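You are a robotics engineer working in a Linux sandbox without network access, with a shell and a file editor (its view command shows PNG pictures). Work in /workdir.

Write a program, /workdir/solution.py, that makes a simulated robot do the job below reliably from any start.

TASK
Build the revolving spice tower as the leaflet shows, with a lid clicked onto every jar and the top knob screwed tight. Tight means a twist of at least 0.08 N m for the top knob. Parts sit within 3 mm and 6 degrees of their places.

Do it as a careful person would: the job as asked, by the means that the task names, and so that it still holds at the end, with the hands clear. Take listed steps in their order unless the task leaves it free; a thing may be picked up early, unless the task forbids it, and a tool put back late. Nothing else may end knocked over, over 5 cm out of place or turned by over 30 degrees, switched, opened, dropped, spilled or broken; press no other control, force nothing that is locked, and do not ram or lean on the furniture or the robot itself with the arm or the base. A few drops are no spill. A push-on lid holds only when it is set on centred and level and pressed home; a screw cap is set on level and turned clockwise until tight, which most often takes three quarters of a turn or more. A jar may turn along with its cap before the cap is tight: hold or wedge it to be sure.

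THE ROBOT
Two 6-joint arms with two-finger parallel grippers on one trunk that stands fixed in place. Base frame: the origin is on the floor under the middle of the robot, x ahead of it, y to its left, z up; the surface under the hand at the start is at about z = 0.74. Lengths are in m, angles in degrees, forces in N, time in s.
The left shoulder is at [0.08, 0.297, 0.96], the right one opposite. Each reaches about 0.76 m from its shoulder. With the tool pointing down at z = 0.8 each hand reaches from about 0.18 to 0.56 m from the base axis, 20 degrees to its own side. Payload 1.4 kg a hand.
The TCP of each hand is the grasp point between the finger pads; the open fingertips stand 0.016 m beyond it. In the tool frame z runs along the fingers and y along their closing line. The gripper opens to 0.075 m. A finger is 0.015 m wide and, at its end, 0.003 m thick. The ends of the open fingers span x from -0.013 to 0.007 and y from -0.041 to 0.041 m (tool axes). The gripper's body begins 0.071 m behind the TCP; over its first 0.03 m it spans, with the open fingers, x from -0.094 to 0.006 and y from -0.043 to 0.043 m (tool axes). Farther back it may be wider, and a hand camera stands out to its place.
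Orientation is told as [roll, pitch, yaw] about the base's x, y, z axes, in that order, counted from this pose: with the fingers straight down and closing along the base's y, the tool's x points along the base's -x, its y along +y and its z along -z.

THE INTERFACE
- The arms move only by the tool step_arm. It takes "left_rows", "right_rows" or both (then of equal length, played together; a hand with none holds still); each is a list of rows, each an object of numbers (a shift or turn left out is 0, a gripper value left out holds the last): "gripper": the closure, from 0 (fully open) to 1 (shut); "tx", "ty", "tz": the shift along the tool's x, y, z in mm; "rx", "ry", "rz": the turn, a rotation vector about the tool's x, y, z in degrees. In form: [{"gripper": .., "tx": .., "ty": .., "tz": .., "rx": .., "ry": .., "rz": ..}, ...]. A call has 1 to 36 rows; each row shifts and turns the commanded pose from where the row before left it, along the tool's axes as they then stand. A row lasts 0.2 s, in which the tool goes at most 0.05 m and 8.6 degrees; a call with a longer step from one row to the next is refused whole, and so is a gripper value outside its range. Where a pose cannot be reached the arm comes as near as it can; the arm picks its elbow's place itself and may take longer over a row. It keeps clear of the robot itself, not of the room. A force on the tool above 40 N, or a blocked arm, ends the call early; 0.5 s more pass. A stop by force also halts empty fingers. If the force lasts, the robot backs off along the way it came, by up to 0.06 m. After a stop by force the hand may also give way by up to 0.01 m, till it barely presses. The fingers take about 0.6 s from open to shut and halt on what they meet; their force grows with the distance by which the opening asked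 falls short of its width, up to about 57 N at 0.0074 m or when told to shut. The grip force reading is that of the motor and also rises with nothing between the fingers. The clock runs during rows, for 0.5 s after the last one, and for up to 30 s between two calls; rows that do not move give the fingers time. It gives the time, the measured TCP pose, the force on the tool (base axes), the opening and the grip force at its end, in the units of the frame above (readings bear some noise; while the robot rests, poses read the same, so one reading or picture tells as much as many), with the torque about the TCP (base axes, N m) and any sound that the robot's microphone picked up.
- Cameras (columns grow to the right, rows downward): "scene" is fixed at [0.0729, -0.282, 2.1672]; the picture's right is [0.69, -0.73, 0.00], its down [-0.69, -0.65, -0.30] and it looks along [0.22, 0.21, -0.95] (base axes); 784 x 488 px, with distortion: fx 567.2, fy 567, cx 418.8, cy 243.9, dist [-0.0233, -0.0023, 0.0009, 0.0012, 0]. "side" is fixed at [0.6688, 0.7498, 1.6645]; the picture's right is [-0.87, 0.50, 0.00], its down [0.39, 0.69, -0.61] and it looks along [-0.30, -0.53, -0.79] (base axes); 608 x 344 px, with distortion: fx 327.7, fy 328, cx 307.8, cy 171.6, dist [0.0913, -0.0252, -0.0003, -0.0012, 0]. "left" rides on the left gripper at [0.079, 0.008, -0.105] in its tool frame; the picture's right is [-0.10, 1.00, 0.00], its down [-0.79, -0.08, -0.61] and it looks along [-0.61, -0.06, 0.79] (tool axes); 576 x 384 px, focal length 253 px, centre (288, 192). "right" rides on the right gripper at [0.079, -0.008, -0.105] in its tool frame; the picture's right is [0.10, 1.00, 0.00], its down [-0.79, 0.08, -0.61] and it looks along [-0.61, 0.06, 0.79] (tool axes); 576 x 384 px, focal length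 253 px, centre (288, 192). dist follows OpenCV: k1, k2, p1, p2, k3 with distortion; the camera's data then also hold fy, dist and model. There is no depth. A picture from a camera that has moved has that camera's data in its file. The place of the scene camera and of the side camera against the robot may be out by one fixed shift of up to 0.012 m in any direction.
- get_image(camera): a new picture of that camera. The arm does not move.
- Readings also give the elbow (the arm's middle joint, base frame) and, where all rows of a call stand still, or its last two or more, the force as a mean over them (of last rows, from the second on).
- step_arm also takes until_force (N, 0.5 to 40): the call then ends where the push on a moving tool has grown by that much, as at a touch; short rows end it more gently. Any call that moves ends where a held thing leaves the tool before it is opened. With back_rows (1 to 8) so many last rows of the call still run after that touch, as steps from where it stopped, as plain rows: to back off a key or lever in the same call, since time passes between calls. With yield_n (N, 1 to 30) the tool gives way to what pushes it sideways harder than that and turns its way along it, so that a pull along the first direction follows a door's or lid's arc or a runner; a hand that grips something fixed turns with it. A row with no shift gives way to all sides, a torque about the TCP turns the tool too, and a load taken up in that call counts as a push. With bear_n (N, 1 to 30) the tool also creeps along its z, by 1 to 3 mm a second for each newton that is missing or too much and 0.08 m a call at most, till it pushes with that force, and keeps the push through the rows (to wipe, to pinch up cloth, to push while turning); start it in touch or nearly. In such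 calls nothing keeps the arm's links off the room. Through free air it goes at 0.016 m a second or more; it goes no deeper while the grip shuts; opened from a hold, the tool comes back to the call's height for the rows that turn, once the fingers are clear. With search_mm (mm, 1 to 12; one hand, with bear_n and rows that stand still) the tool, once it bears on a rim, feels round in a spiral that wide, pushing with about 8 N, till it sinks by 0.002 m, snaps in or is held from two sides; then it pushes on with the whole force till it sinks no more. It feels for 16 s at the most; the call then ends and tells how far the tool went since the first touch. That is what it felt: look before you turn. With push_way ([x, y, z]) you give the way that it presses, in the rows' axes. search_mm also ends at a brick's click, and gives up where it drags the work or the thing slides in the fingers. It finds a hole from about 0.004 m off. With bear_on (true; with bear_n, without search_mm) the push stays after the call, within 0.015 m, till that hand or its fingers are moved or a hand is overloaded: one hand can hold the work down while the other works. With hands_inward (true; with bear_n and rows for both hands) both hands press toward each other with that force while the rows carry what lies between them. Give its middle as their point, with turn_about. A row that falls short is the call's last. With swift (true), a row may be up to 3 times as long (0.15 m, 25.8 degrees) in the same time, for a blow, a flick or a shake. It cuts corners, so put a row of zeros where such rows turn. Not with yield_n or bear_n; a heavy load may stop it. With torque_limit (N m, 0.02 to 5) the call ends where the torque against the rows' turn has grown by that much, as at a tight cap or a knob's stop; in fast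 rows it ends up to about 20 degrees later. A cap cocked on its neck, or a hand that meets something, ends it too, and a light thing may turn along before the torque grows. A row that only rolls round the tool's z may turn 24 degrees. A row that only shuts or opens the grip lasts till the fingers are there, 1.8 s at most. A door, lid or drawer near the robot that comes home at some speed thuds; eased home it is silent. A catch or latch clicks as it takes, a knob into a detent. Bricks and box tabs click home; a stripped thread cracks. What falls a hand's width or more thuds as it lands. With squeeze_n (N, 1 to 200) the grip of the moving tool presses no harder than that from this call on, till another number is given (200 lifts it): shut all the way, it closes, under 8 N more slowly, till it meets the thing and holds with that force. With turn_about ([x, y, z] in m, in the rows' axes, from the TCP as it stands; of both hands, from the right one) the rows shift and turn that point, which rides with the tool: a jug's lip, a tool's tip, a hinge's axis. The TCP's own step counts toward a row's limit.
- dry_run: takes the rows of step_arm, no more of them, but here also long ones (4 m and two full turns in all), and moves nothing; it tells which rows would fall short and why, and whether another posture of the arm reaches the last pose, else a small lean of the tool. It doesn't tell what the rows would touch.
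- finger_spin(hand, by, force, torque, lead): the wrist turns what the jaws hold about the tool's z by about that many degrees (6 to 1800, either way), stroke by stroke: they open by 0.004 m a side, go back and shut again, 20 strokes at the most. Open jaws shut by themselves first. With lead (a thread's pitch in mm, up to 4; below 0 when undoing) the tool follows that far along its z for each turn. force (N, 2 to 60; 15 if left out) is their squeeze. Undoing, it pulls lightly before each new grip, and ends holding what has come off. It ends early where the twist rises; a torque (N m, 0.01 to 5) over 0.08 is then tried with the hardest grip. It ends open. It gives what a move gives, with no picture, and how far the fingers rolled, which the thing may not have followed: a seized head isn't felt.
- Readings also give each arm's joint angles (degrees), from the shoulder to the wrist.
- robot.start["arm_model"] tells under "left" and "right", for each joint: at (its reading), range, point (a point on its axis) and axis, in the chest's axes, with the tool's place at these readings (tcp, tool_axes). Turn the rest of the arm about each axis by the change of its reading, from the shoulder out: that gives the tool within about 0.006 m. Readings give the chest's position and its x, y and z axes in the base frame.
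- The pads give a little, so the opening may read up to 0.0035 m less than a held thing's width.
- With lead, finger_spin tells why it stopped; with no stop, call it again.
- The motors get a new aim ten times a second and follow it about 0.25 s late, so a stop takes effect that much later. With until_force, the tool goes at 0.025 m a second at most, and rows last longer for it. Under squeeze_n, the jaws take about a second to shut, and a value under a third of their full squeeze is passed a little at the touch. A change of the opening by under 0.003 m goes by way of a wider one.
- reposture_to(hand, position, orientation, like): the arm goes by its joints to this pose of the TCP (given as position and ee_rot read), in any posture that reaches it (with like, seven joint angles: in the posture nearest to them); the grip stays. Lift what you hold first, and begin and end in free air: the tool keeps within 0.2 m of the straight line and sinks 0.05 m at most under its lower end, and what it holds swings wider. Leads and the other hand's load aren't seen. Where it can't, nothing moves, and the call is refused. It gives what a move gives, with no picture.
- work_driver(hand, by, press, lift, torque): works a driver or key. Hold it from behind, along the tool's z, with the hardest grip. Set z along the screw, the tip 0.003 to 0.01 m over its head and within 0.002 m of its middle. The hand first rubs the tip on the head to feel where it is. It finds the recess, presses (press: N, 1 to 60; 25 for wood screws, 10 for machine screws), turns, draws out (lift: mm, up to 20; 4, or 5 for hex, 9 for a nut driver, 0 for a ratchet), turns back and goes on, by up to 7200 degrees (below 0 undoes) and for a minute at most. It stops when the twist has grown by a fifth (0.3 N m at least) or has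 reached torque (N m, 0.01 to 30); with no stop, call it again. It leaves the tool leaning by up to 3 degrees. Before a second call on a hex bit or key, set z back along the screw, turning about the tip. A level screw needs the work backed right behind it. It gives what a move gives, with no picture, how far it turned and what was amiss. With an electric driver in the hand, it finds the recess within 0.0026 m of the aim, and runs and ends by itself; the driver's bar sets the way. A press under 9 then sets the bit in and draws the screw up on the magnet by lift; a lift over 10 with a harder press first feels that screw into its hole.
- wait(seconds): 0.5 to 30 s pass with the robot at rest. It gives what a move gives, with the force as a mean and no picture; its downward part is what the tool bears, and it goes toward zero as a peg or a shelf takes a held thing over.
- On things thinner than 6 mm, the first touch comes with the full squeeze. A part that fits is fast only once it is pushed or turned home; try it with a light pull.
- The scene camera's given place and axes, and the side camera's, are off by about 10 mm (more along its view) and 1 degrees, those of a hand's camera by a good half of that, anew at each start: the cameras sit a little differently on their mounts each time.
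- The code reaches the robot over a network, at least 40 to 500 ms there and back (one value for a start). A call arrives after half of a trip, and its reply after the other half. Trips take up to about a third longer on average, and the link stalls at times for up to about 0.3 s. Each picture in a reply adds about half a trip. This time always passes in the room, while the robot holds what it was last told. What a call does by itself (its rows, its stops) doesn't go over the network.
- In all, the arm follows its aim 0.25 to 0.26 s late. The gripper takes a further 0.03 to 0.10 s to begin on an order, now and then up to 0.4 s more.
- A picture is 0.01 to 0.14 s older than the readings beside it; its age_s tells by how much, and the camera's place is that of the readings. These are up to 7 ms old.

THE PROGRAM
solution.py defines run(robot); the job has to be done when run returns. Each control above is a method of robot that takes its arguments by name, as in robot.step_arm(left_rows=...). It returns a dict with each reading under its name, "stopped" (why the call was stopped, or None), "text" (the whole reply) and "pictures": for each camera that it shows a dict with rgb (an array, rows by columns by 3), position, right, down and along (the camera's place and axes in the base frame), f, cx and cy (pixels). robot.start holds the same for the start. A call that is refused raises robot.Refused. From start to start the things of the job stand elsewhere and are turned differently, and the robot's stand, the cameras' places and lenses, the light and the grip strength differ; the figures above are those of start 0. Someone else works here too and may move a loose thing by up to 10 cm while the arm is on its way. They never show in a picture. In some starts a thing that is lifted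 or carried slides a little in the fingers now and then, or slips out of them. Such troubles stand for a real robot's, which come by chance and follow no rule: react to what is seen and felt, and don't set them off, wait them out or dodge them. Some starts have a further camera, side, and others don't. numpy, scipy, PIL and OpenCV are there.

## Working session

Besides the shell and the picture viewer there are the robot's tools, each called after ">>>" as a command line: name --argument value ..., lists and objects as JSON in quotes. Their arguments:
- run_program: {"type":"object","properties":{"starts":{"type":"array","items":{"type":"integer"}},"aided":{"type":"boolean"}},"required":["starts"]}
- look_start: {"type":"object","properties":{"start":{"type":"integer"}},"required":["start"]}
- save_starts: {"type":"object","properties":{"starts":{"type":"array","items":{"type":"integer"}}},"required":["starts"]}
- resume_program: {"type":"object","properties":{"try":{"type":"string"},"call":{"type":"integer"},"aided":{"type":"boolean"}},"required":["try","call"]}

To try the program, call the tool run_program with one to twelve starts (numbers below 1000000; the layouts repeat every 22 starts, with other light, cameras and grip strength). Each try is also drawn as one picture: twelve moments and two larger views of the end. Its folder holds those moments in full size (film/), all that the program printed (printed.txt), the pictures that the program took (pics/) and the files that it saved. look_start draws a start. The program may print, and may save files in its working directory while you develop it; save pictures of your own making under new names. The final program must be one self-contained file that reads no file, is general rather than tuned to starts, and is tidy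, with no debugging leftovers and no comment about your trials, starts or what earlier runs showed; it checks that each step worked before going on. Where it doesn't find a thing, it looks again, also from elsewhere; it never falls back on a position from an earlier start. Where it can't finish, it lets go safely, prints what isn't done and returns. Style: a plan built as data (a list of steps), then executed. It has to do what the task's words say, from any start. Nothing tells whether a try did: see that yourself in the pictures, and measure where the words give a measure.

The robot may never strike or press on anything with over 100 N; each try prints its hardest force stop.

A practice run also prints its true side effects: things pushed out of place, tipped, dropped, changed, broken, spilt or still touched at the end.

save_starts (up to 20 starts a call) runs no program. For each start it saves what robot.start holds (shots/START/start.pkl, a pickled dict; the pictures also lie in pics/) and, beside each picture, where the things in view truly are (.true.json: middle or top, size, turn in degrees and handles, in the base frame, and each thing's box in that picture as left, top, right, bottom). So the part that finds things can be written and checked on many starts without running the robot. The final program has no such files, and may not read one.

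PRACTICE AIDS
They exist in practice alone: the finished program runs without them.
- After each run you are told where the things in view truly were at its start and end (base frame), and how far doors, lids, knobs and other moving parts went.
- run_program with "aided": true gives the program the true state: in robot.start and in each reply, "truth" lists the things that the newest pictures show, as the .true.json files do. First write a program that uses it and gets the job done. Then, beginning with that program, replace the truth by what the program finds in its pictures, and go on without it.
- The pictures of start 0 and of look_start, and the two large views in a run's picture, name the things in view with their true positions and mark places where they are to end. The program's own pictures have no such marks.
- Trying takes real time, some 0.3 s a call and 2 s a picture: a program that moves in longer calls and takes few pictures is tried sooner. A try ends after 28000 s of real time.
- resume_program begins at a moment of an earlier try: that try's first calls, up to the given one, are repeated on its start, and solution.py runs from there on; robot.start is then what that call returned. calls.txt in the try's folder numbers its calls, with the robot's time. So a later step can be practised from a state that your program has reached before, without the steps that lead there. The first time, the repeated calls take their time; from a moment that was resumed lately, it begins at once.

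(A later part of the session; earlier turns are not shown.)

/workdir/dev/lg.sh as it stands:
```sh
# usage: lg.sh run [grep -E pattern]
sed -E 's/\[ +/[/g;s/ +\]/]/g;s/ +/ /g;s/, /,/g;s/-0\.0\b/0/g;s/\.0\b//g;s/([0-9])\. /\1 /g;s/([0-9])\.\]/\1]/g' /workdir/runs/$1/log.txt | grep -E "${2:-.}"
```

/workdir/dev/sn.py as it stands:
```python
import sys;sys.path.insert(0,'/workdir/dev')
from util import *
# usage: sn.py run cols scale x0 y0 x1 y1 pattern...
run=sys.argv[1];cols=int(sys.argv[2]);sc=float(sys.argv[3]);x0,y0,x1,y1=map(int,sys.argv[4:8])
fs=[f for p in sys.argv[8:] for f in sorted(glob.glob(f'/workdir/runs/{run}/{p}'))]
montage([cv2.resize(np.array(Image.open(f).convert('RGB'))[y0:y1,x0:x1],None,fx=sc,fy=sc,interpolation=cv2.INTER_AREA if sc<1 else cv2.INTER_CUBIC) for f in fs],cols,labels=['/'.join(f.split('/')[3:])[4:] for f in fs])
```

```bash
cd /workdir && cat src/finder.py
```

```text
# ---------------------------------------------------------------- finding the parts

LEAFLET_HALF, LEAFLET_PROFILE = 0.22, ((-0.005, 0), (0.13, 0.28), (0.22, 0))

class Site:
    """The table, the mat on it and the leaflet that stands behind the mat."""

    def __init__(self, overhead, mat):
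        self.mat = mat
        self.middle = mat.T[:3, 3]
        self.xs = self.middle[0] + np.arange(-0.3, 0.37, 0.004)
        self.ys = self.middle[1] + np.arange(-0.63, 0.63, 0.004)
        self.floor = grid(self.xs, self.ys, [TABLE_Z]).reshape(len(self.xs), len(self.ys), 3)
        uv = overhead.project(self.floor)
        colours, shown = sample(overhead.image, uv), overhead.shows(uv)
        wood = self.opened((warmth(colours) > 0.25) & shown, 3)
        self.front = self.near_edge(wood)
        bare = ~wood & shown
        self.leaflet = self.tent(bare & (self.floor[..., 0] > self.middle[0]) & (mat.depth(self.floor) < -0.01)
                                 & (np.abs(self.floor[..., 1] - self.middle[1]) < 0.4))
        self.floor[..., 2] = self.ground(self.floor)

    @staticmethod
    def opened(mask, size):
        return cv2.morphologyEx(mask.astype(np.uint8), cv2.MORPH_OPEN, np.ones((size, size))) > 0

    def near_edge(self, mask):
        """The two ends of the straight side that a patch on the table turns to the robot."""
        points = np.array([(self.xs[column.argmax()], y) for column, y in zip(mask.T, self.ys) if column.any()])
        lines = zip(points[::3], points[len(points) // 3::3])
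        x, y = points[max((np.abs((points - a) @ (unit(b - a)[::-1] * (1, -1))) < 0.006 for a, b in lines), key=sum)].T
        return np.stack([np.polyval(np.polyfit(y, x, 1), y[[0, -1]]), y[[0, -1]]], 1)

    def tent(self, pale):
        """The leaflet's frame: x runs backward from the middle of its lower edge."""
        patches = cv2.findContours(np.uint8(self.opened(pale, 3)), cv2.RETR_EXTERNAL, cv2.CHAIN_APPROX_SIMPLE)[0]
        if not patches or cv2.contourArea(paper := max(patches, key=cv2.contourArea)) < 500:
            return pose(None, (*self.middle[:2] + (0.19, 0), TABLE_Z))
        a, b = self.near_edge(cv2.fillConvexPoly(np.zeros(pale.shape, np.uint8), cv2.convexHull(paper), 1))
        return pose(rot_z(math.atan2(a[0] - b[0], b[1] - a[1])), (*(a + b) / 2, TABLE_Z))

    def cover_leaflet(self, view):
        corners = apply(self.leaflet, [(x, y * LEAFLET_HALF, z) for x, z in LEAFLET_PROFILE for y in np.linspace(-1, 1, 9)])
        ahead = (corners - view.eye) @ view.T[:3, 2] > 0.02
        if ahead.sum() > 2:
            view.cover(corners[ahead])

    def ground(self, points):
        return np.where(self.mat.depth(points) > 0, MAT_Z, TABLE_Z)

    def behind_front(self, points):
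        (x0, y0), (x1, y1) = self.front
        return points[..., 0] - x0 - (points[..., 1] - y0) * (x1 - x0) / (y1 - y0)

    def inside_table(self, points):
        return np.min([self.behind_front(points), points[..., 1] - self.ys[0], self.ys[-1] - points[..., 1]], 0)

    def postures(self, shape, middle):
        """Groups of poses in which a part may rest about here: standing, astride the mat's edge, on its side."""
        depth = self.mat.depth(middle)
        spins = [rot_z(a) for a in np.radians(np.arange(0, 90, 6) if len(shape.pockets) else [0])]
        levels = [MAT_Z] * int(depth > -0.025) + [TABLE_Z] * int(depth < 0.025 - shape.base)
        standing = [pose(spin, (*middle[:2], z)) for z in levels for spin in spins]
        if -shape.base - 0.03 < depth < 0.015:
            for span in (1.05, 1.35, 1.8):
                tilt = math.asin(min((MAT_Z - TABLE_Z) / (span * shape.base), 0.5))
                R = rot(np.cross(UP, self.mat.outward(middle)) * tilt)
                place = (*middle[:2] - R[:2, 2] * shape.height / 2, TABLE_Z + shape.base * math.sin(tilt))
                standing += [pose(R @ spin, place) for spin in spins]
        yield standing
        if shape.radius < shape.height < 0.1:
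            turns = [rot_z(a) @ rot_y(math.pi / 2) for a in np.radians(np.arange(0, 360, 15))]
            yield [pose(R, (*middle[:2], z + shape.radius) - R[:, 2] * shape.height / 2) for z in levels for R in turns]

    def slack(self, part):
        """Stands a part exactly upright where it must be, and tells how its pose is still free."""
        spin = 1 if len(part.shape.pockets) else FIRM
        depth = self.mat.depth(part.place)
        if part.axis[2] > math.cos(0.003 / part.shape.base) and not -part.shape.base + 0.004 < depth < -0.002:
            part.T = pose(upright(part.T)[:3, :3], (*part.middle[:2], MAT_Z if depth > -0.003 else TABLE_Z))
            return 1, 1, FIRM, FIRM, FIRM, spin
        return 1, 1, 0.002, 0.1, 0.1, 0.1

    def settle(self, part):
        """Raises a part that was fitted as sunk into the bench."""
        points = np.vstack(hull_points(part))
        part.T = shifted(part.T, UP * max(self.ground(points).min() - points[:, 2].min(), 0))

    def share(self, view, colour):
        """For each pixel: how surely it shows a part of this colour, and whether that can be told there."""
        if colour not in ("glass", "cream"):
            return colour_share(view.image, colour), view.free
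        rows, columns = view.free.shape
        coarse = view.on_plane(grid(np.arange(0.5, rows, 2), np.arange(0.5, columns, 2))[:, ::-1], MAT_Z - 0.004)
        on_mat, on_table = (cv2.resize(d.reshape(rows // 2, -1).astype(np.float32), (columns, rows))
                            for d in (self.mat.depth(coarse), self.inside_table(coarse)))
        mat, wood = (on_mat > 0.006) & (view.free > 0), (on_mat < -0.008) & (on_table > 0.004) & (view.free > 0)
        soft = cv2.GaussianBlur(view.image, (0, 0), 1.2)
        share = ramp(warmth(soft), 0.29, 0.22)
        if mat.sum() > 100:
            usual = np.median(soft[mat], 0)
            paler = np.maximum(ramp(warmth(soft) - warmth(usual), 0.015, 0.04), ramp(soft[..., 0] / usual[0], 1.3, 1.6))
            share = np.where(mat, paler, share)
        return share, (mat | wood).astype(np.float32)


def upright(T):
    """T turned the shortest way, about its origin, till its z axis points up."""
    lean = np.cross(T[:3, 2], UP)
    return nudged(T, np.r_[0, 0, 0, unit(lean) * math.atan2(np.linalg.norm(lean), T[2, 2])])


def match(part, views, others, shifts=np.zeros((1, 3))):
    """From 0 to 1, how plainly the views show the part when it is moved by each of the shifts.

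    Where a view has a map of patches, the part must also fill its patch and end where that ends.
    """
    edged, edges, filled, fills = np.zeros(len(shifts)), 1.0, 0, 0
    for view in views:
        points, _, normals, kinds, tint = open_edges(view, part, others)
        if len(points) < 8:
            continue
        weight, some = math.sqrt(len(points)), slice(None, None, len(points) // 90 + 1)
        points, normals, kinds = points[some], np.float32(normals[some]), kinds[some]
        uv = view.project(apply(part.T, points))
        if len(shifts) > 1:
            moved = np.stack([view.project(apply(part.T, points) + MM * e) - uv for e in np.eye(3)])
            uv = uv + np.tensordot(shifts / MM, moved, 1)
        uv = np.float32(uv).reshape(len(shifts), -1, 2)
        contrast = edge_contrast(view, uv, normals, kinds, tint)
        plain = (kinds == CREASE) | (kinds == PALE_RIM)
        along = normals[plain, ::-1] * np.float32([1, -1])
        contrast[:, plain] -= edge_contrast(view, uv[:, plain], along, kinds[plain], tint)
        light = sample(view.image, uv[len(uv) // 2]).mean()
        edged += np.tanh(contrast / (1 + 0.07 * light)).mean(1) * weight
        edges += weight
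        rim = (kinds >= RIM) & (points[:, 2] < 0.1)
        if view.patches is not None and rim.any():
            inner, outer = (sample(view.patches, uv[:, rim] + k * normals[rim]) for k in (-2, 3))
            filled += (inner - outer).mean(1) * weight
            fills += (np.abs(inner) + np.abs(outer)).mean(1) * weight
    return edged / edges if np.ndim(fills) == 0 else (edged / edges + filled / (fills + 8)) / 2


def slide_to_match(part, views, others, shifts):
    scores = match(part, views, others, shifts)
    part.T = shifted(part.T, shifts[scores.argmax()])
    return scores.max()


def level_shifts(span, step):
    line = np.arange(-span, span + step / 2, step)
    return grid(line, line, [0])


def fit_pose(part, views, others, slack, reaches=(4, 3, 2.5), frame=None, riders=()):
    """Nudges a part onto its edges and those of the parts it bears, and tells how plainly it then shows.

    slack is how far it may shift along, and turn about, the axes of the frame (the base's if left out).
    """
    start, loose = part.T, np.diag(np.asarray(slack, float))
    if frame is not None:
        R = frame[:3, :3]
        loose = np.block([[R, np.cross(R.T, part.place - frame[:3, 3]).T], [0 * R, R]]) @ loose
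    firmness = np.linalg.inv(loose).T @ np.linalg.inv(loose)
    for reach in reaches:
        H, g = firmness, firmness @ difference(part.T, start)
        for seen in filter(None, (sight(view, thing, others, reach) for view in views for thing in (part, *riders))):
            miss, _, J = seen.misses()
            J[:, 3:] += np.cross(seen.thing.place - part.place, J[:, :3])
            weight = 1 / (1 + (4 * miss / reach) ** 2) / seen.noise ** 2
            H, g = H + J.T * weight @ J, g + J.T * weight @ miss
        twist, pivot = -np.linalg.solve(H, g), part.place
        for thing in (part, *riders):
            thing.T = shifted(turned(thing.T, pivot, twist[3:]), twist[:3])
    return match(part, views, others)[0]


def best_views(views, place, count=5):
    showing = [view for view in views if view.shows(view.project(place[None]))[0]]
    return sorted(showing, key=lambda v: (v.camera != "scene") * np.linalg.norm(v.eye - place) / v.f[0])[:count]


def recognise(site, shapes, place, views, others):
    """Parts of these shapes in their best poses about here, each with how plainly it shows."""
    views, results = best_views(views, place), []
    for groups in zip(*(site.postures(shape, place) for shape in shapes)):
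        for shape, poses in zip(shapes, groups):
            guesses = [Part(shape, T) for T in poses]
            scores = [slide_to_match(part, views, others, level_shifts(0.02, 0.0025)) for part in guesses]
            for k in np.argsort(scores)[-3:]:
                fit_pose(guesses[k], views, others, site.slack(guesses[k]))
                results.append((fit_pose(guesses[k], views, others, site.slack(guesses[k])), guesses[k]))
        if results and max(score for score, _ in results) > CERTAIN:
            break
    return results


def hull_points(part):
    a = np.linspace(0, 2 * np.pi, 16, endpoint=False)
    return [apply(part.T, np.vstack([np.stack([x + outer * np.cos(a), y + outer * np.sin(a), z + 0 * a], 1)
                                     for z in (bottom, top)])) for x, y, outer, _, bottom, top in part.shape.tubes]


def with_patches(site, view, colour, known):
    """The view with a map: 1 on this colour where no known part explains it, -1 off it, 0 where unsure."""
    masked, view = copy.copy(view), copy.copy(view)
    masked.free = view.free.copy()
    for corners in (c for part in known if part.in_sight(view) for c in hull_points(part)):
        masked.cover(corners)
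    share, sure = site.share(masked, colour)
    view.patches = np.float32((2 * share - 1) * sure)
    return view


def likely_places(site, shape, views):
    """Where the views agree on a patch of about the shape's size, best first."""
    total, weight = 0, 0.3
    spots = site.floor + UP * min(shape.height / 2, 0.02) * (shape.radius < 0.05)
    for view in views:
        patch = sample(view.patches, view.project(spots)) * unit(view.eye - spots)[..., 2] ** 4
        total, weight = total + np.maximum(patch, 0), weight + np.abs(patch)
    disc = cv2.getStructuringElement(cv2.MORPH_ELLIPSE, (2 * int(shape.radius / 0.004) + 1,) * 2)
    heat = cv2.filter2D(total / weight * (site.inside_table(spots) > -0.01), -1, disc / disc.sum())
    heat = cv2.GaussianBlur(heat, (0, 0), 1)
    peaks = (heat == cv2.dilate(heat, disc, iterations=2)) & (heat > (0.15 if shape.radius < 0.05 else 0.4))
    return list(spots[peaks][np.argsort(-heat[peaks])])


def overlap(a, b):
    return np.linalg.norm((a.middle - b.middle)[:2]) < (a.shape.radius + b.shape.radius) * 0.8


def find_parts(site, views, wanted, known=()):
    """Looks for one part of each shape in wanted, among the things that are not yet known."""
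    found, wanted = [], list(wanted)
    for group in SEARCH_ORDER:
        shapes = [shape for shape in group if shape in wanted]
        if not shapes:
            continue
        others = [*known, *found]
        marked = [with_patches(site, view, shapes[0].colour, others) for view in views]
        places = likely_places(site, shapes[0], marked)[:sum(wanted.count(s) for s in shapes) + 3]
        results = [result for place in places for result in recognise(site, shapes, place, marked, others)]
        for score, part in sorted(results, key=lambda result: -result[0]):
            if score > PLAIN and part.shape in wanted and not any(overlap(part, p) for p in [*known, *found]):
                wanted.remove(part.shape)
                found.append(part)
    return found


PLAIN, CERTAIN = 0.45, 0.72
SEARCH_ORDER = [(LARGE_LID,), (SMALL_LID,), (FOOT, LARGE_CAROUSEL), (SMALL_CAROUSEL,), (KNOB,),
                (SMALL_JAR, LARGE_JAR, SPACER)]
```

```bash
cd /workdir && for s in 22 23 26 32; do echo "#### $s"; bash dev/lg.sh 018_start$s | grep -B2 "has slid" | grep -v "^--" | grep -v "===" | cut -c1-70 | paste -sd' ' | sed 's/TROUBLE the/\n   T/g' | cut -c1-230; done
```

```text
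#### 22
235 held 0.653 [-1.7 0.9 3.4] 239 held 0.623 [2.9 0.2 -6.1] 239 
   T large jar has slid in the fingers ['__init__','look'] 538 held 0.662 [0.2 1.5 0] 545 held 0.805 [-2.6 -2.8 7.7] 545 
   T red lid has slid in the fingers ['__init__','look'] 559 hook 0.53 [5 0.7 3.3] [-4.3 0.3 -1.2] -> [-4.8 0.7 -6.9] 563 held 0.849 [2.1 2.5 -9.5] 566 
   T red lid has slid in the fingers ['set_on','attempts',' 1257 held 0.642 [0.3 1 -0] 1263 held 0.647 [-3.9 -2.3 12.9] 1263 
   T yellow lid has slid in the fingers ['__init__','look' 1273 hook 0.46 [5.8 0.2 3.9] [-7.4 0.9 -2.3] -> [-7.4 0.9 -2.3] 1277 held 0.532 [5.1 2.8 -16.4] 1280 
   T yellow lid has slid in the fingers ['set_on','attempt 1304 held 0.739 [0.3 0.8 0] 1309 held 0.629 [-3.3 -1.1 11.5] 1309 
   T yellow lid has slid in the fingers ['__init__','look' 1334 hook 0.38 [5.6 -0.3 3.8] [-4.5 1.9 -0.1] -> [-5.4 0.8 -6.5] 1338 held 0.635 [5.1 4.2 -18.6] 1341 
   T yellow lid has slid in the fingers ['set_on','attempt
#### 23
1214 held 0.403 [-2.7 -6.6 10.5] 1219 held 0.671 [5.1 7.9 -10.6] 1219 
   T yellow lid has slid in the fingers ['__init__','look' 1338 held 0.608 [0 0.4 -0] 1344 held 0.716 [-1.8 -2.1 6] 1344 
   T yellow lid has slid in the fingers ['__init__','look' 1420 held 0.783 [0.1 0.4 -0] 1425 held 0.51 [-3.7 -1.1 11.7] 1425 
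   T yellow lid has slid in the fingers ['__init__','look' 1428 held 0.45 [-2.6 -1.1 7.7] 1428 
   T yellow lid has slid in the fingers ['__init__','look' 1449 held 0.711 [0.4 1.3 0] 1454 held 0.485 [-3.5 -2.2 11.1] 1454 
   T yellow lid has slid in the fingers ['__init__','look'
#### 26
929 held 0.716 [-0.4 -1 0] 932 held 0.42 [10.5 4 -25.2] 932 
   T small jar has slid in the fingers ['__init__','look'] 1026 held 0.628 [-4.1 -11.5 13.8] 1032 held 0.612 [7.1 9.9 -13.7] 1032 
   T yellow lid has slid in the fingers ['__init__','look' 1151 held 0.523 [0.3 3.1 -0] 1156 held 0.631 [4.7 2.2 -20.8] 1156 
   T yellow lid has slid in the fingers ['__init__','look'
#### 32
335 held 0.624 [0.4 0.9 -0] 342 held 0.617 [5.9 -0.1 -6.5] 342 
   T large jar has slid in the fingers ['__init__','look'] 500 held 0.799 [0.3 1.1 0.1] 505 held 0.65 [-6.9 -6.3 20.9] 505 
   T red lid has slid in the fingers ['__init__','look'] 508 held 0.805 [8.1 7.4 -23.2] 508 
   T red lid has slid in the fingers ['__init__','look'] 529 held 0.791 [0.3 1.4 -0.1] 534 held 0.638 [-7 -5.4 21.3] 534 
   T red lid has slid in the fingers ['__init__','look'] 538 held 0.786 [8.1 7.1 -23.7] 538 
   T red lid has slid in the fingers ['__init__','look']
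```

```bash
cd /workdir && df -h . | tail -1; bash dev/lg.sh 018_start23 | awk '$1>=448 && $1<=640' | grep -v "===" | grep -E "hook|tower|plan|revolve|press|placed" | cut -c1-110; echo; bash dev/lg.sh 018_start26 | awk '$1>=303 && $1<=530' | grep -E "hook|tower|revolve|press|placed|EXTRA" | cut -c1-110; echo;  bash dev/lg.sh 018_start32 | awk '$1>=382 && $1<=505' | grep -E "hook|tower|revolve|press|placed|EXTRA" | cut -c1-110; ls runs/018_start26/s0[345]*.jpg runs/018_start32/s0[45]*.jpg | xargs -n1 basename | tr '\n' ' '
```

```text
/dev/vda        252G  3.3G   78G   5% /
448 tower 0.564 [0.2 0.8 0.6 0.7]
448 placed red lid 0.914 [0.1 -0.1 0]
448 plan red lid [0.61 0.47 0.75] [0.2 0.05 0.98] 3.928 [('left',48,36,49)]
448 revolve left -95.624 0.477
463 tower 0.57 [0.9 -0.3 -0.8 -2.6]
463 plan red lid [0.61 0.47 0.75] [0.2 0.05 0.98] 2.912 [('left',48,36,48)]
481 tower 0.577 [-0.3 0.7 -0.2 -0.3]
490 hook 0.58 [5.5 -0.4 5.1] [-5.2 1.8 -1] -> [-5.3 1.4 -7]
493 tower 0.587 [-0 -0.3 0.2 0.3]
499 hook 0.59 [6.5 -2.5 4.9] [-6.8 -0.7 -2.5] -> [-6.8 -0.7 -2.5]
503 tower 0.587 [0 -0.1 0.1 -0.1]
512 hook 0.57 [3.9 -1.2 4.6] [-4.2 0.4 -0.1] -> [-5 -0.4 -7.5]
515 tower 0.581 [0.2 0.3 -0 0.3]
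521 hook 0.58 [7.2 -2 3.3] [-4.8 1.7 -3.7] -> [-4.8 1.7 -3.7]
525 tower 0.593 [-0 -0.1 -0.1 -0.2]
534 hook 0.57 [4.2 -0.1 4.2] [-4.1 2.3 -1] -> [-5 0.9 -7.6]
540 tower 0.587 [-0.4 0.3 -0.3 0.3]
548 hook 0.59 [5.7 -1.3 4.8] [-3.9 0.3 -0.1] -> [-4.9 0.6 -7.4]
552 tower 0.703 [0.3 0.2 0.4 -0.3]
561 hook 0.58 [5.3 -1.3 3.6] [-4 0.6 -1.6] -> [-5.4 0.7 -7.4]
564 tower 0.7 [-0.1 -2.3 -0.1 -0.4]
573 hook 0.58 [3 -1.3 4.5] [-4.9 -1.1 0.3] -> [-5.4 1 -7.3]
577 tower 0.691 [0.2 1.4 0.2 0.4]
586 hook 0.58 [6.9 -1 5.4] [-3.3 1.2 -0.3] -> [-5.4 0.3 -7.5]
589 tower 0.691 [-0.5 0.2 -0.2 0.2]
595 hook 0.58 [6.5 -1.6 5.1] [-5.6 -0.6 -1.5] -> [-5.6 -0.6 -1.5]
610 plan red lid [0.4 0.33 0.75] [-0 0 1] 2.841 [('left',40,40,40)]
622 tower 0.682 [0.3 -0.6 0 0.1]
631 hook 0.32 [5.6 0.4 2.6] [-3.1 -0.6 -0.3] -> [-2.8 -0.3 -5.1]
632 press 5 [-1.59 1 9.39] ['snap']
637 tower 0.711 [-0.2 0.9 0.2 0]
637 placed red lid 0.91 [0.4 -0.3 -0.3]
637 plan red lid [0.7 0.37 0.74] [-0 -0 1] 4.922 [('left',44,44,45)]
637 revolve left -88.049 0.482

303 tower 0.633 [-0.3 0.9 0.9 0.9]
303 placed large jar 0.836 [0.3 0.3 0.3]
321 tower 0.691 [0.3 -1.3 -0.1 -0]
329 hook 0.37 [5.5 1.3 3.3] [-3.2 0.9 -0.7] -> [-2.7 1 -5.2]
329 EXTRA {'heard': 'snap'}
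330 press 5 [1.71 -0.46 8.84] ['snap']
335 tower 0.59 [-0.2 1.5 0.2 0]
335 placed red lid 0.914 [0.2 -0 -0]
335 revolve left 88.292 0.592
350 tower 0.515 [-1 -0.5 -0.6 -5.9]
364 tower 0.584 [0.4 0.1 0 0.1]
372 hook 0.38 [5.9 3.1 4.4] [-3.5 0.9 -0.3] -> [-3.2 -0.4 -5]
373 press 5 [-1.08 0.57 10.3] []
373 EXTRA {'heard': 'snap'}
374 press 10 [2.43 0.81 8.17] ['snap']
379 tower 0.565 [0.3 0.1 0.6 0.3]
379 placed red lid 0.916 [0 -0.1 0]
379 revolve left 95.393 0.593
394 tower 0.527 [0.4 1 -0.7 -4.9]
410 tower 0.539 [0.5 -1.3 0.3 0.4]
418 hook 0.34 [5.6 1.6 3.6] [-1.3 1.2 0.4] -> [-0.6 0.6 -4.8]
419 press 5 [-1.03 -0.39 8.66] []
419 EXTRA {'heard': 'snap'}
421 press 10 [1.92 -0.26 8.17] ['snap']
425 tower 0.533 [-0.5 1 -0.1 0.3]
425 placed red lid 0.911 [0.2 -0.2 -0.2]
425 revolve left 94.898 0.603
440 tower 0.465 [0.2 0.2 -0.5 -3.5]
454 tower 0.585 [0.4 -0.7 0.2 0.2]
463 hook 0.35 [5.2 2.2 3] [-3.1 0.6 0] -> [-2.1 0.3 -4.7]
464 press 5 [-1 -0.56 9.59] []
464 EXTRA {'heard': 'snap'}
465 press 10 [1.59 0.48 8.11] ['snap']
470 tower 0.563 [0.1 -0 0.5 0.1]
470 placed red lid 0.918 [0.4 0 -0]
528 placed spacer tube 0 [0 0 0]

382 tower 0.7 [-0.9 1.7 -0.3 -0.2]
382 placed large jar 0.728 [0.3 -0.1 0]
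402 tower 0.674 [-0.7 -0.4 -0.4 -0.4]
410 hook 0.31 [5.6 1.5 2.6] [-3.1 -0.4 -0.4] -> [-1.6 -0.6 -5.9]
411 press 5 [-0.84 0.1 10.07] []
411 EXTRA {'heard': 'snap'}
412 press 10 [0.06 -0.23 9.44] ['snap']
417 tower 0.612 [1 0.4 0.6 0.4]
417 placed red lid 0.917 [0.4 -0.1 0.2]
446 tower 0.726 [-0.6 3.8 -0.9 0.3]
454 hook 0.31 [5.9 0.5 2.1] [-1.4 0.8 -2.4] -> [-2.3 -1.7 -5.6]
454 EXTRA {'heard': 'snap'}
456 press 5 [-0.96 0.99 9.43] ['snap']
460 tower 0.709 [-1.3 -1.4 -0.1 -2.2]
460 placed red lid 0.897 [-0.5 1 -0.2]
460 revolve right 95.675 1.089
476 tower 0.567 [1 -1.5 0.3 -1.8]
s0303_placed_large_jar.jpg s0321_above_red_lid.jpg s0335_placed_red_lid.jpg s0364_above_red_lid.jpg s0379_placed_red_lid.jpg s0410_above_red_lid.jpg s0425_placed_red_lid.jpg s0454_above_red_lid.jpg s0470_placed_red_lid.jpg s0498_above_spacer_tube.jpg s0498_tower.jpg s0528_placed_spacer_tube.jpg s0528_tower.jpg s0543_above_small_carousel.jpg s0571_placed_small_carousel.jpg s0589_above_small_jar.jpg s0402_above_red_lid.jpg s0417_placed_red_lid.jpg s0446_above_red_lid.jpg s0460_placed_red_lid.jpg s0505_slid.jpg s0508_slid.jpg s0534_slid.jpg s0538_slid.jpg 
```

```bash
cd /workdir && python dev/sn.py 018_start26 3 0.62 200 0 1000 640 s0470_pl*.jpg s0498_above*.jpg s0528_placed*.jpg s0571_placed*.jpg ../018_start32/s0460_placed*.jpg ../018_start32/s0505_slid.jpg; bash dev/lg.sh 018_start26 | awk '$1>=470 && $1<=572' | cut -c1-130; bash dev/lg.sh 018_start23 | awk '$1>=694 && $1<=832' | grep -E "plan|stud|slid"| cut -c1-130
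```

```text
470 tower 0.563 [0.1 -0 0.5 0.1]
470 placed red lid 0.918 [0.4 0 -0]
470 === saved p10 call 260
470 plan spacer tube [0.47 -0.21 0.75] [-0 0 1] 3.459 [('right',48,48,48)]
488 hover spacer tube 0.716 [1.5 -0.6 0.4]
491 descend [[-0.8,-0.8,-0.4]]
492 grip 19.2 22
494 held 0.54 [-0.4 -2.1 0]
498 held 0.769 [2.9 -0.4 0.1]
498 rod 0.445 [-0.1 0.8 -0.4 0]
500 descend [[-0.5,0.8,-0.2]]
512 stud [0.5 -1 3.8] [1.2 0.2 -3.2] [1.8 0.8 -4.8] [-0.2 0.8 -16.1]
522 slid 2 [1.5 1.4 0.8]
528 rod 0.3 [-0 -0.9 -0.3 -0]
528 placed spacer tube 0 [0 0 0]
528 === saved p11 call 284
528 plan small carousel [0.58 -0.19 0.75] [-0 -0 1] 2.83 [('right',48,48,48)]
532 hover small carousel 0.718 [2.4 -0.7 0.5]
535 descend [[-0.1,1.1,1.5]]
536 grip 22 24
538 held 0.658 [-0.2 -0.9 0.2]
543 held 0.686 [0.3 0.7 -0.1]
543 rod 0.73 [-0 0.1 -0.7 -0]
545 descend [[0.4,0.6,0.3]]
560 stud [-0.4 -1.1 1.7] [2.1 0.1 -2.2] [2.2 0.7 -2.1] [1.2 0.4 -3.2] [0.3 -0.9 -13.7]
566 slid 1 [2.4 -0.2 1.6]
571 tower 0.548 [1 -0.5 0.4 -2.3]
571 placed small carousel 0.738 [0.6 0.1 -0]
571 === saved p12 call 306
571 plan small jar [0.41 -0.49 0.74] [-0 0 1] 2.893 [('right',28,28,28)]
694 plan spacer tube [0.27 -0.21 0.74] [-0 -0 1] 3.695 [('left',44,44,44)]
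749 stud [0.1 0.3 4.4] [0.7 0.2 -3.5] [0.5 0.3 -3.6] [-0.6 0.7 -4.6] [-0.6 1 -4.9]
764 stud [-2.6 0.2 3] [-0.9 0.6 -5.5] [-1.1 1 -12.3]
775 slid 3 [3.3 1.3 0.7]
781 plan small carousel [0.52 -0.09 0.75] [-0 -0 1] 2.796 [('left',44,44,44)]
822 stud [0 -0.8 3.7] [0.4 -0.4 -3.2] [0.8 -0.8 -3.2] [1.1 -2.9 -3.4] [-0.4 -0.6 -13.7]
827 slid 1 [0.6 -1.1 1]
832 plan small jar [0.28 -0.02 0.74] [-0 -0 1] 2.549 [('left',8,8,8)]
```

View /workdir/dev/v.png

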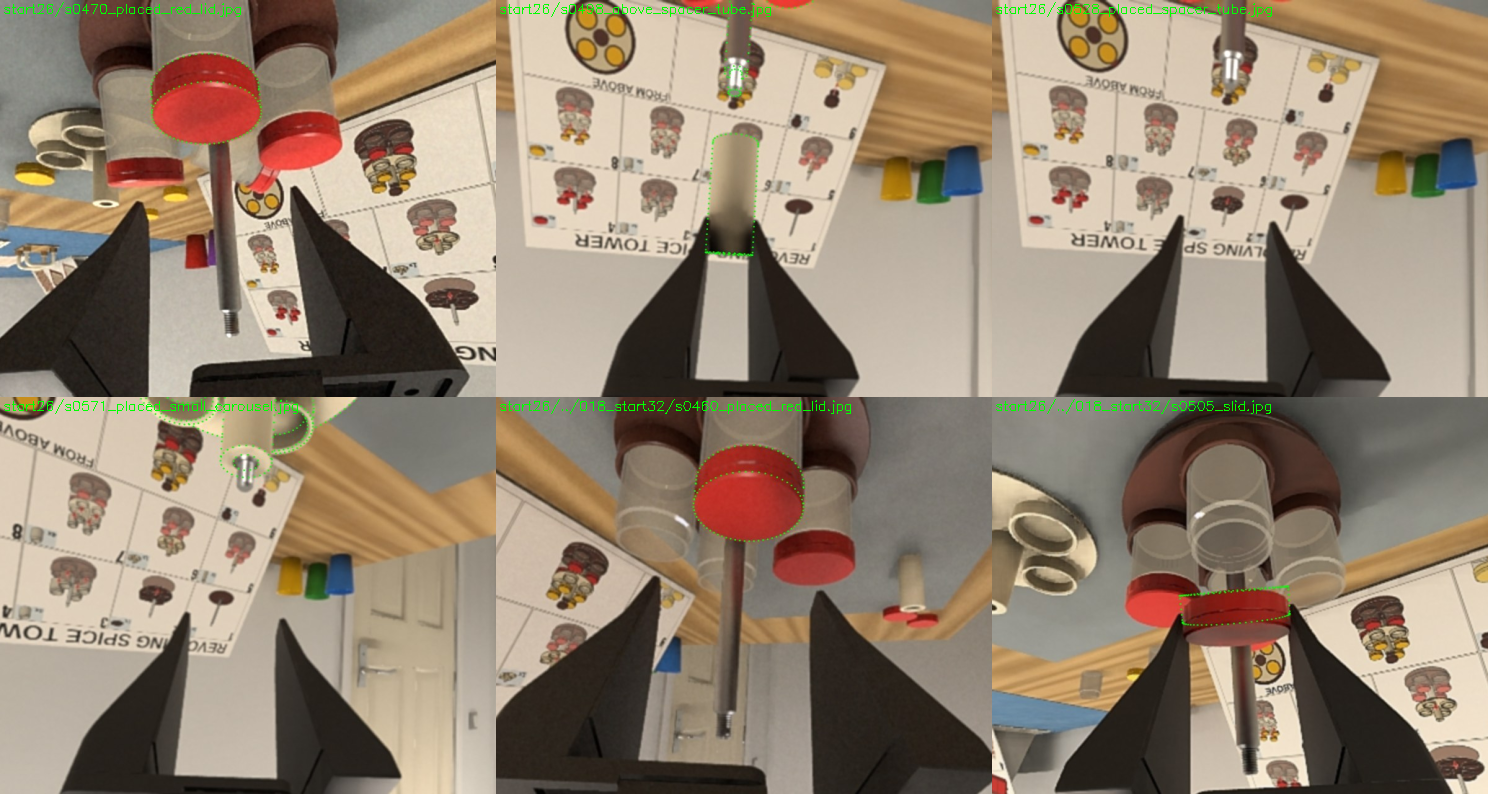

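```bash
cd /workdir; ls runs/018_start26/pics | grep png | sed -n '38,62p' | tr '\n' ' '; grep -n "get_image" runs/018_start26/calls.txt | sed -n '38,58p' | cut -c1-60; ls runs/018_start26/film runs/018_start32/film | tr '\n' ' '; grep -n "get_image" runs/018_start32/calls.txt | awk '{print NR, $0}' | sed -n '50,62p' | cut -c1-60
```

```text
153_left.png 161_left.png 165_left.png 169_left.png 171_left.png 180_left.png 190_left.png 193_left.png 198_left.png 200_left.png 211_left.png 219_left.png 222_left.png 226_left.png 228_left.png 240_left.png 248_left.png 251_left.png 255_left.png 257_left.png 269_left.png 277_left.png 280_left.png 284_left.png 286_left.png 143:143 276.1 s get_image
151:151 289.6 s get_image
160:160 303.3 s get_image
163:163 310.4 s get_image
167:167 315.8 s get_image
169:169 320.8 s get_image
179:179 334.9 s get_image
186:186 350.0 s get_image
189:189 355.1 s get_image
193:193 360.5 s get_image
195:195 363.6 s get_image
206:206 379.1 s get_image
213:213 393.9 s get_image
216:216 400.4 s get_image
220:220 405.8 s get_image
222:222 410.1 s get_image
233:233 425.5 s get_image
240:240 439.8 s get_image
243:243 445.4 s get_image
247:247 450.8 s get_image
249:249 454.5 s get_image
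runs/018_start26/film: 00_0s.png 01_28s.png 02_92s.png 03_141s.png 04_199s.png 05_281s.png 06_390s.png 07_543s.png 08_752s.png 09_880s.png 10_1032s.png 11_1156s.png  runs/018_start32/film: 00_0s.png 01_16s.png 02_39s.png 03_69s.png 04_112s.png 05_146s.png 06_174s.png 07_222s.png 08_286s.png 09_362s.png 10_456s.png 11_554s.png 50 213:213 437.0 s get_image
51 217:217 442.4 s get_image
52 219:219 446.2 s get_image
53 229:229 460.4 s get_image
54 236:236 475.9 s get_image
55 242:242 491.8 s get_image
56 248:248 500.2 s get_image
57 250:250 505.5 s get_image
58 252:252 508.4 s get_image
59 254:254 513.1 s get_image
60 260:260 520.4 s get_image
61 263:263 523.5 s get_image
62 267:267 528.9 s get_image
```

```bash
cd /workdir && ls runs/018_start32/pics | grep png | sed -n '52,56p' | tr '\n' ' '; python dev/sn.py 018_start26 3 1.3 100 0 480 280 pics/211_left.png pics/219_left.png pics/228_left.png pics/240_left.png pics/248_left.png pics/257_left.png
```

```text
231_left.png 243_left.png 250_right.png 254_right.png 256_right.png 
```

View /workdir/dev/v.png

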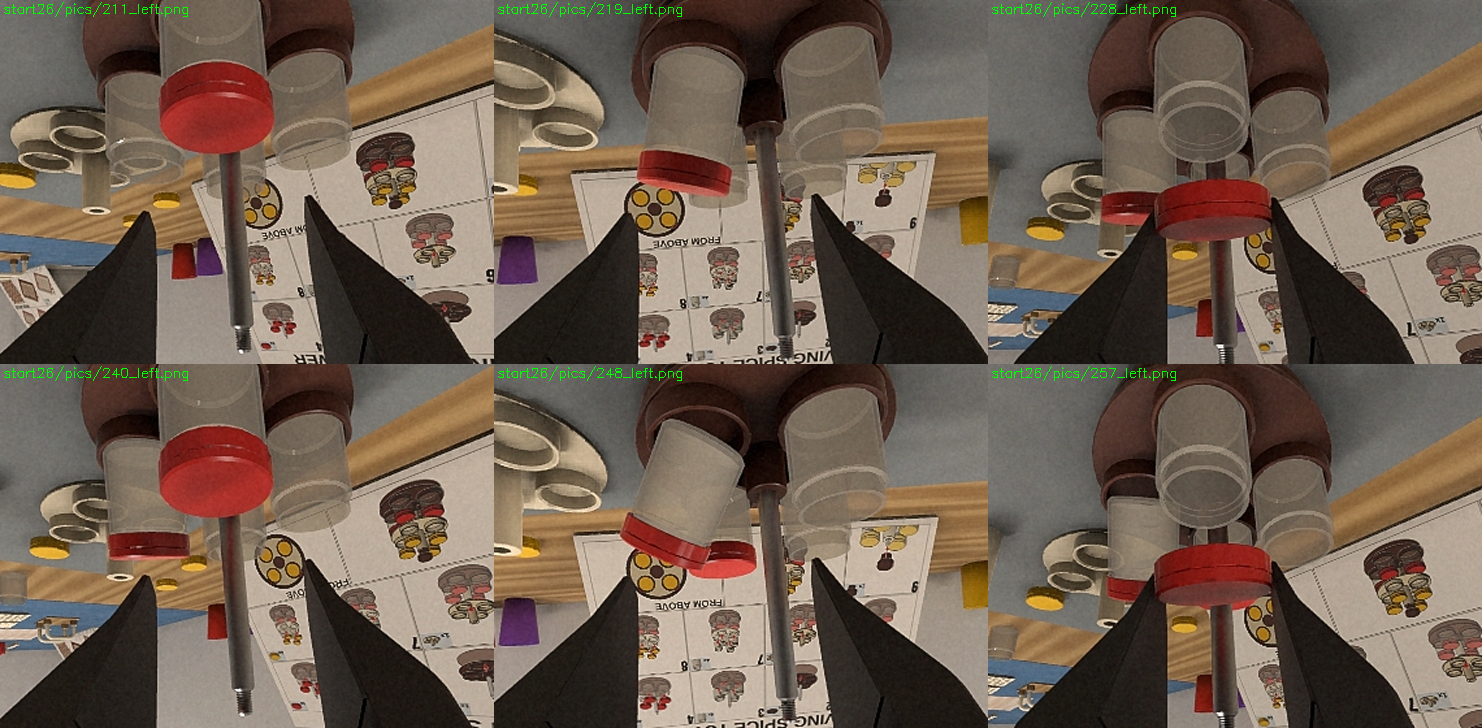

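```bash
cd /workdir && bash dev/lg.sh 018_start26 | awk '$1>=571 && $1<=1110' | grep -E "hook|tower|plan|down|revolve|press" | awk '{ if ($2=="tower") printf " T%s %s %s %s", $4,$5,$6,$7; else printf "\n%s", $0}' | cut -c1-130; python dev/sn.py 018_start26 3 0.9 300 0 850 480 s0589_above*.jpg s0782_pl*.jpg s0932_slid.jpg s1026_slid.jpg s1032_slid.jpg s1156_slid.jpg
```

```text
 T[1 -0.5 0.4 -2.3]
571 plan small jar [0.41 -0.49 0.74] [-0 0 1] 2.893 [('right',28,28,28)] T[0.2 -1.2 1.3 0.7]
597 hook 0.57 [5.7 -0.7 5.4] [-0.9 0.4 0.5] -> [-3.3 -1.7 -1.1] T[-1.2 1 -0.4 1.8]
610 hook 0.57 [6.6 1.2 5.2] [1.4 0.4 1.3] [1.5 0.5 1.3] -> [0.6 -1 -2] T[-0.1 -0 -0 2.8]
622 hook 0.56 [3.4 0.7 4.5] [-0.2 0.3 2] [-0.6 -1 2.4] -> [-2.8 -1.8 -0] T[0.4 0.5 -0 1.7]
633 hook 0.56 [8.4 2.5 5.6] [-0.2 -0.9 0.6] -> [-1.1 -1.7 -1.8] T[0 -0.2 0.1 1.4]
646 hook 0.56 [6.6 0.5 4] [1.4 0.5 0.3] [0.9 -0.5 0.3] -> [-0.8 -1.6 -2.3] T[0.3 -0.8 0 2.4]
659 hook 0.56 [6.4 0.6 4.7] [-1 -0.6 1.5] -> [-1.5 -1.8 -1.7] T[0 1.5 -0.2 1]
671 hook 0.55 [5.5 -0.1 4.8] [-0.7 0.1 1.8] -> [-3.5 -2.3 -0.5] T[0.3 0.4 0.1 1.9]
682 hook 0.55 [4.3 1 4.4] [-1 -0.5 1.7] -> [-1.8 -1.9 -1.5] T[-0.7 -0.9 -0.2 1.4]
693 hook 0.55 [8.8 0.2 4.7] [0.3 -0.2 0.2] -> [-1.4 -1.8 -1.6] T[-0.1 0 0 2.4]
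704 hook 0.55 [6.5 -0.5 4.9] [0.5 0.8 0.7] -> [-0.6 -1.5 -1.9]
719 plan small jar [0.55 -0.47 0.74] [-0 -0 1] 3.19 [('right',28,28,28)] T[-2 0.7 -0.1 2.7]
743 hook 0.57 [5.5 1.3 4.9] [-1.3 -0.2 0.8] -> [-1 0.3 -1.4] T[-0.4 -0.5 0.3 -1]
754 hook 0.56 [5.8 -1.1 3.9] [-0.9 0.5 0.7] -> [-0.5 1 -1.6] T[0.2 -0.2 0.4 -1]
766 hook 0.56 [4.3 -1 2.6] [-1.2 1.1 -0.2] -> [-1.6 0.9 -1.5] T[0.6 -1 -0.5 0.2]
777 hook 0.57 [8.1 -0.4 4.1] [-1.2 0.4 -1.1] -> [-1.5 -0.4 -5]
779 down [0.1 1.1 0.5] T[-0.1 1.1 -0.5 0.9]
782 plan small jar [0.52 -0.19 0.75] [0 -0 1] 3.72 [('right',28,28,28)]
782 revolve right -48.412 0.695 T[1.1 -0.2 0.2 -7.1]
797 plan small jar [0.52 -0.19 0.75] [0 -0 1] 2.734 [('right',28,28,28)] T[1.9 1.5 0.5 0.3]
820 hook 0.62 [6.1 1.1 6] [0.3 0.4 1.9] -> [-0.3 1.9 -1.9] T[-0.9 -1.6 -0.3 -1.4]
833 hook 0.61 [6.3 -0.8 5] [1.7 0.1 2] [1.5 0 2] -> [0.9 1.4 -2.2] T[-0.5 0.8 -0.1 -1.4]
846 hook 0.6 [4.3 -2.4 5.3] [0.9 0.5 2.5] [0.6 0.7 2.5] -> [0.1 2 -1.4] T[-0.1 -0.4 0.1 -2.8]
857 hook 0.6 [8.4 -0.1 5.8] [2.9 -0.9 1.2] -> [1.4 0.8 -2.1] T[-0.3 -0.4 0.4 -0.9]
869 hook 0.59 [6 -1 5.7] [1.1 -0.3 2.2] [0.6 0.7 2.6] -> [0.7 1.8 -1.6] T[0.9 0.8 -0.3 -2.4]
883 hook 0.59 [6.3 -1.6 5.6] [0.4 -0.1 2.1] -> [-0.3 1.8 -2] T[-1.1 -0.5 0 -1.1]
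895 hook 0.58 [5.9 -0.8 4.5] [1.8 -0.8 1.8] [1.6 -0.5 1.8] -> [0.7 2 -2.6]
898 down [2.3 0.6 1.6] T[-0.2 0.6 -0.3 -2.3]
902 plan small jar [0.33 -0.23 0.74] [-0 -0 1] 3.808 [('right',28,28,28)]
902 revolve right -70.082 0.66 T[-0.4 0.9 0.5 -6.2]
917 plan small jar [0.33 -0.23 0.74] [-0 -0 1] 2.817 [('right',28,28,28)]
945 plan small jar [0.4 -0.45 0.74] [-0 0 1] 2.726 [('right',28,28,28)] T[1.8 -1.2 0.5 0.1]
966 hook 0.58 [5.5 1 3.6] [0.5 0.5 0.6] -> [0.1 0.7 -3.1]
968 down [1.2 0.5 2.2] T[-2.8 -1.2 -0.9 -2.7]
972 plan small jar [0.35 -0.15 0.74] [-0.29 0.01 0.96] 4.228 [('right',24,37,24)]
972 revolve right -82.029 0.681 T[-0.3 1.8 -0.6 -4.2]
986 plan small jar [0.35 -0.15 0.74] [-0.29 0.01 0.96] 3.231 [('right',24,37,24)] T[2 -1.4 0.5 -0.3]
1009 hook 0.55 [6.1 0.9 4.6] [-1.8 1.3 -0.3] -> [-2.8 1 -5.1]
1011 down [-1.2 1.4 1.6] T[-1.6 0.4 0.1 -0.5]
1015 plan yellow lid [0.55 -0.29 0.75] [-0 -0 1] 2.841 [('right',48,48,48)] T[0.3 -0.4 0.2 -0.2]
1042 hook 0.47 [6.5 1 5.2] [-4.3 -1 -0.3] -> [-2.8 -0.5 -4.7]
1044 press 5 [-4.77 -0.17 11.31] []
1045 press 10 [-1.27 0.68 9.01] ['snap'] T[3.6 0.5 -0.1 0.6]
1050 plan yellow lid [0.74 -0.28 0.74] [-0 -0 1] 5.733 [('right',44,44,45)]
1050 revolve right -81.707 0.604 T[-4.3 -1.4 -0.1 -16.7]
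1065 plan yellow lid [0.74 -0.28 0.74] [-0 -0 1] 4.739 [('right',44,44,44)] T[0 -1.3 0.8 -0]
1100 hook 0.38 [6.4 -1 2.6] [-3.7 0.4 -1.7] -> [-2.6 -0.2 -6.5]
1101 press 5 [-0.36 1.07 9.98] ['snap'] T[2 -0.4 -0.6 0.9]
1106 plan yellow lid [0.36 -0.32 0.75] [-0.32 -0.01 0.95] 5.742 [('left',48,56,49)]
1106 revolve right 110 0.858
```

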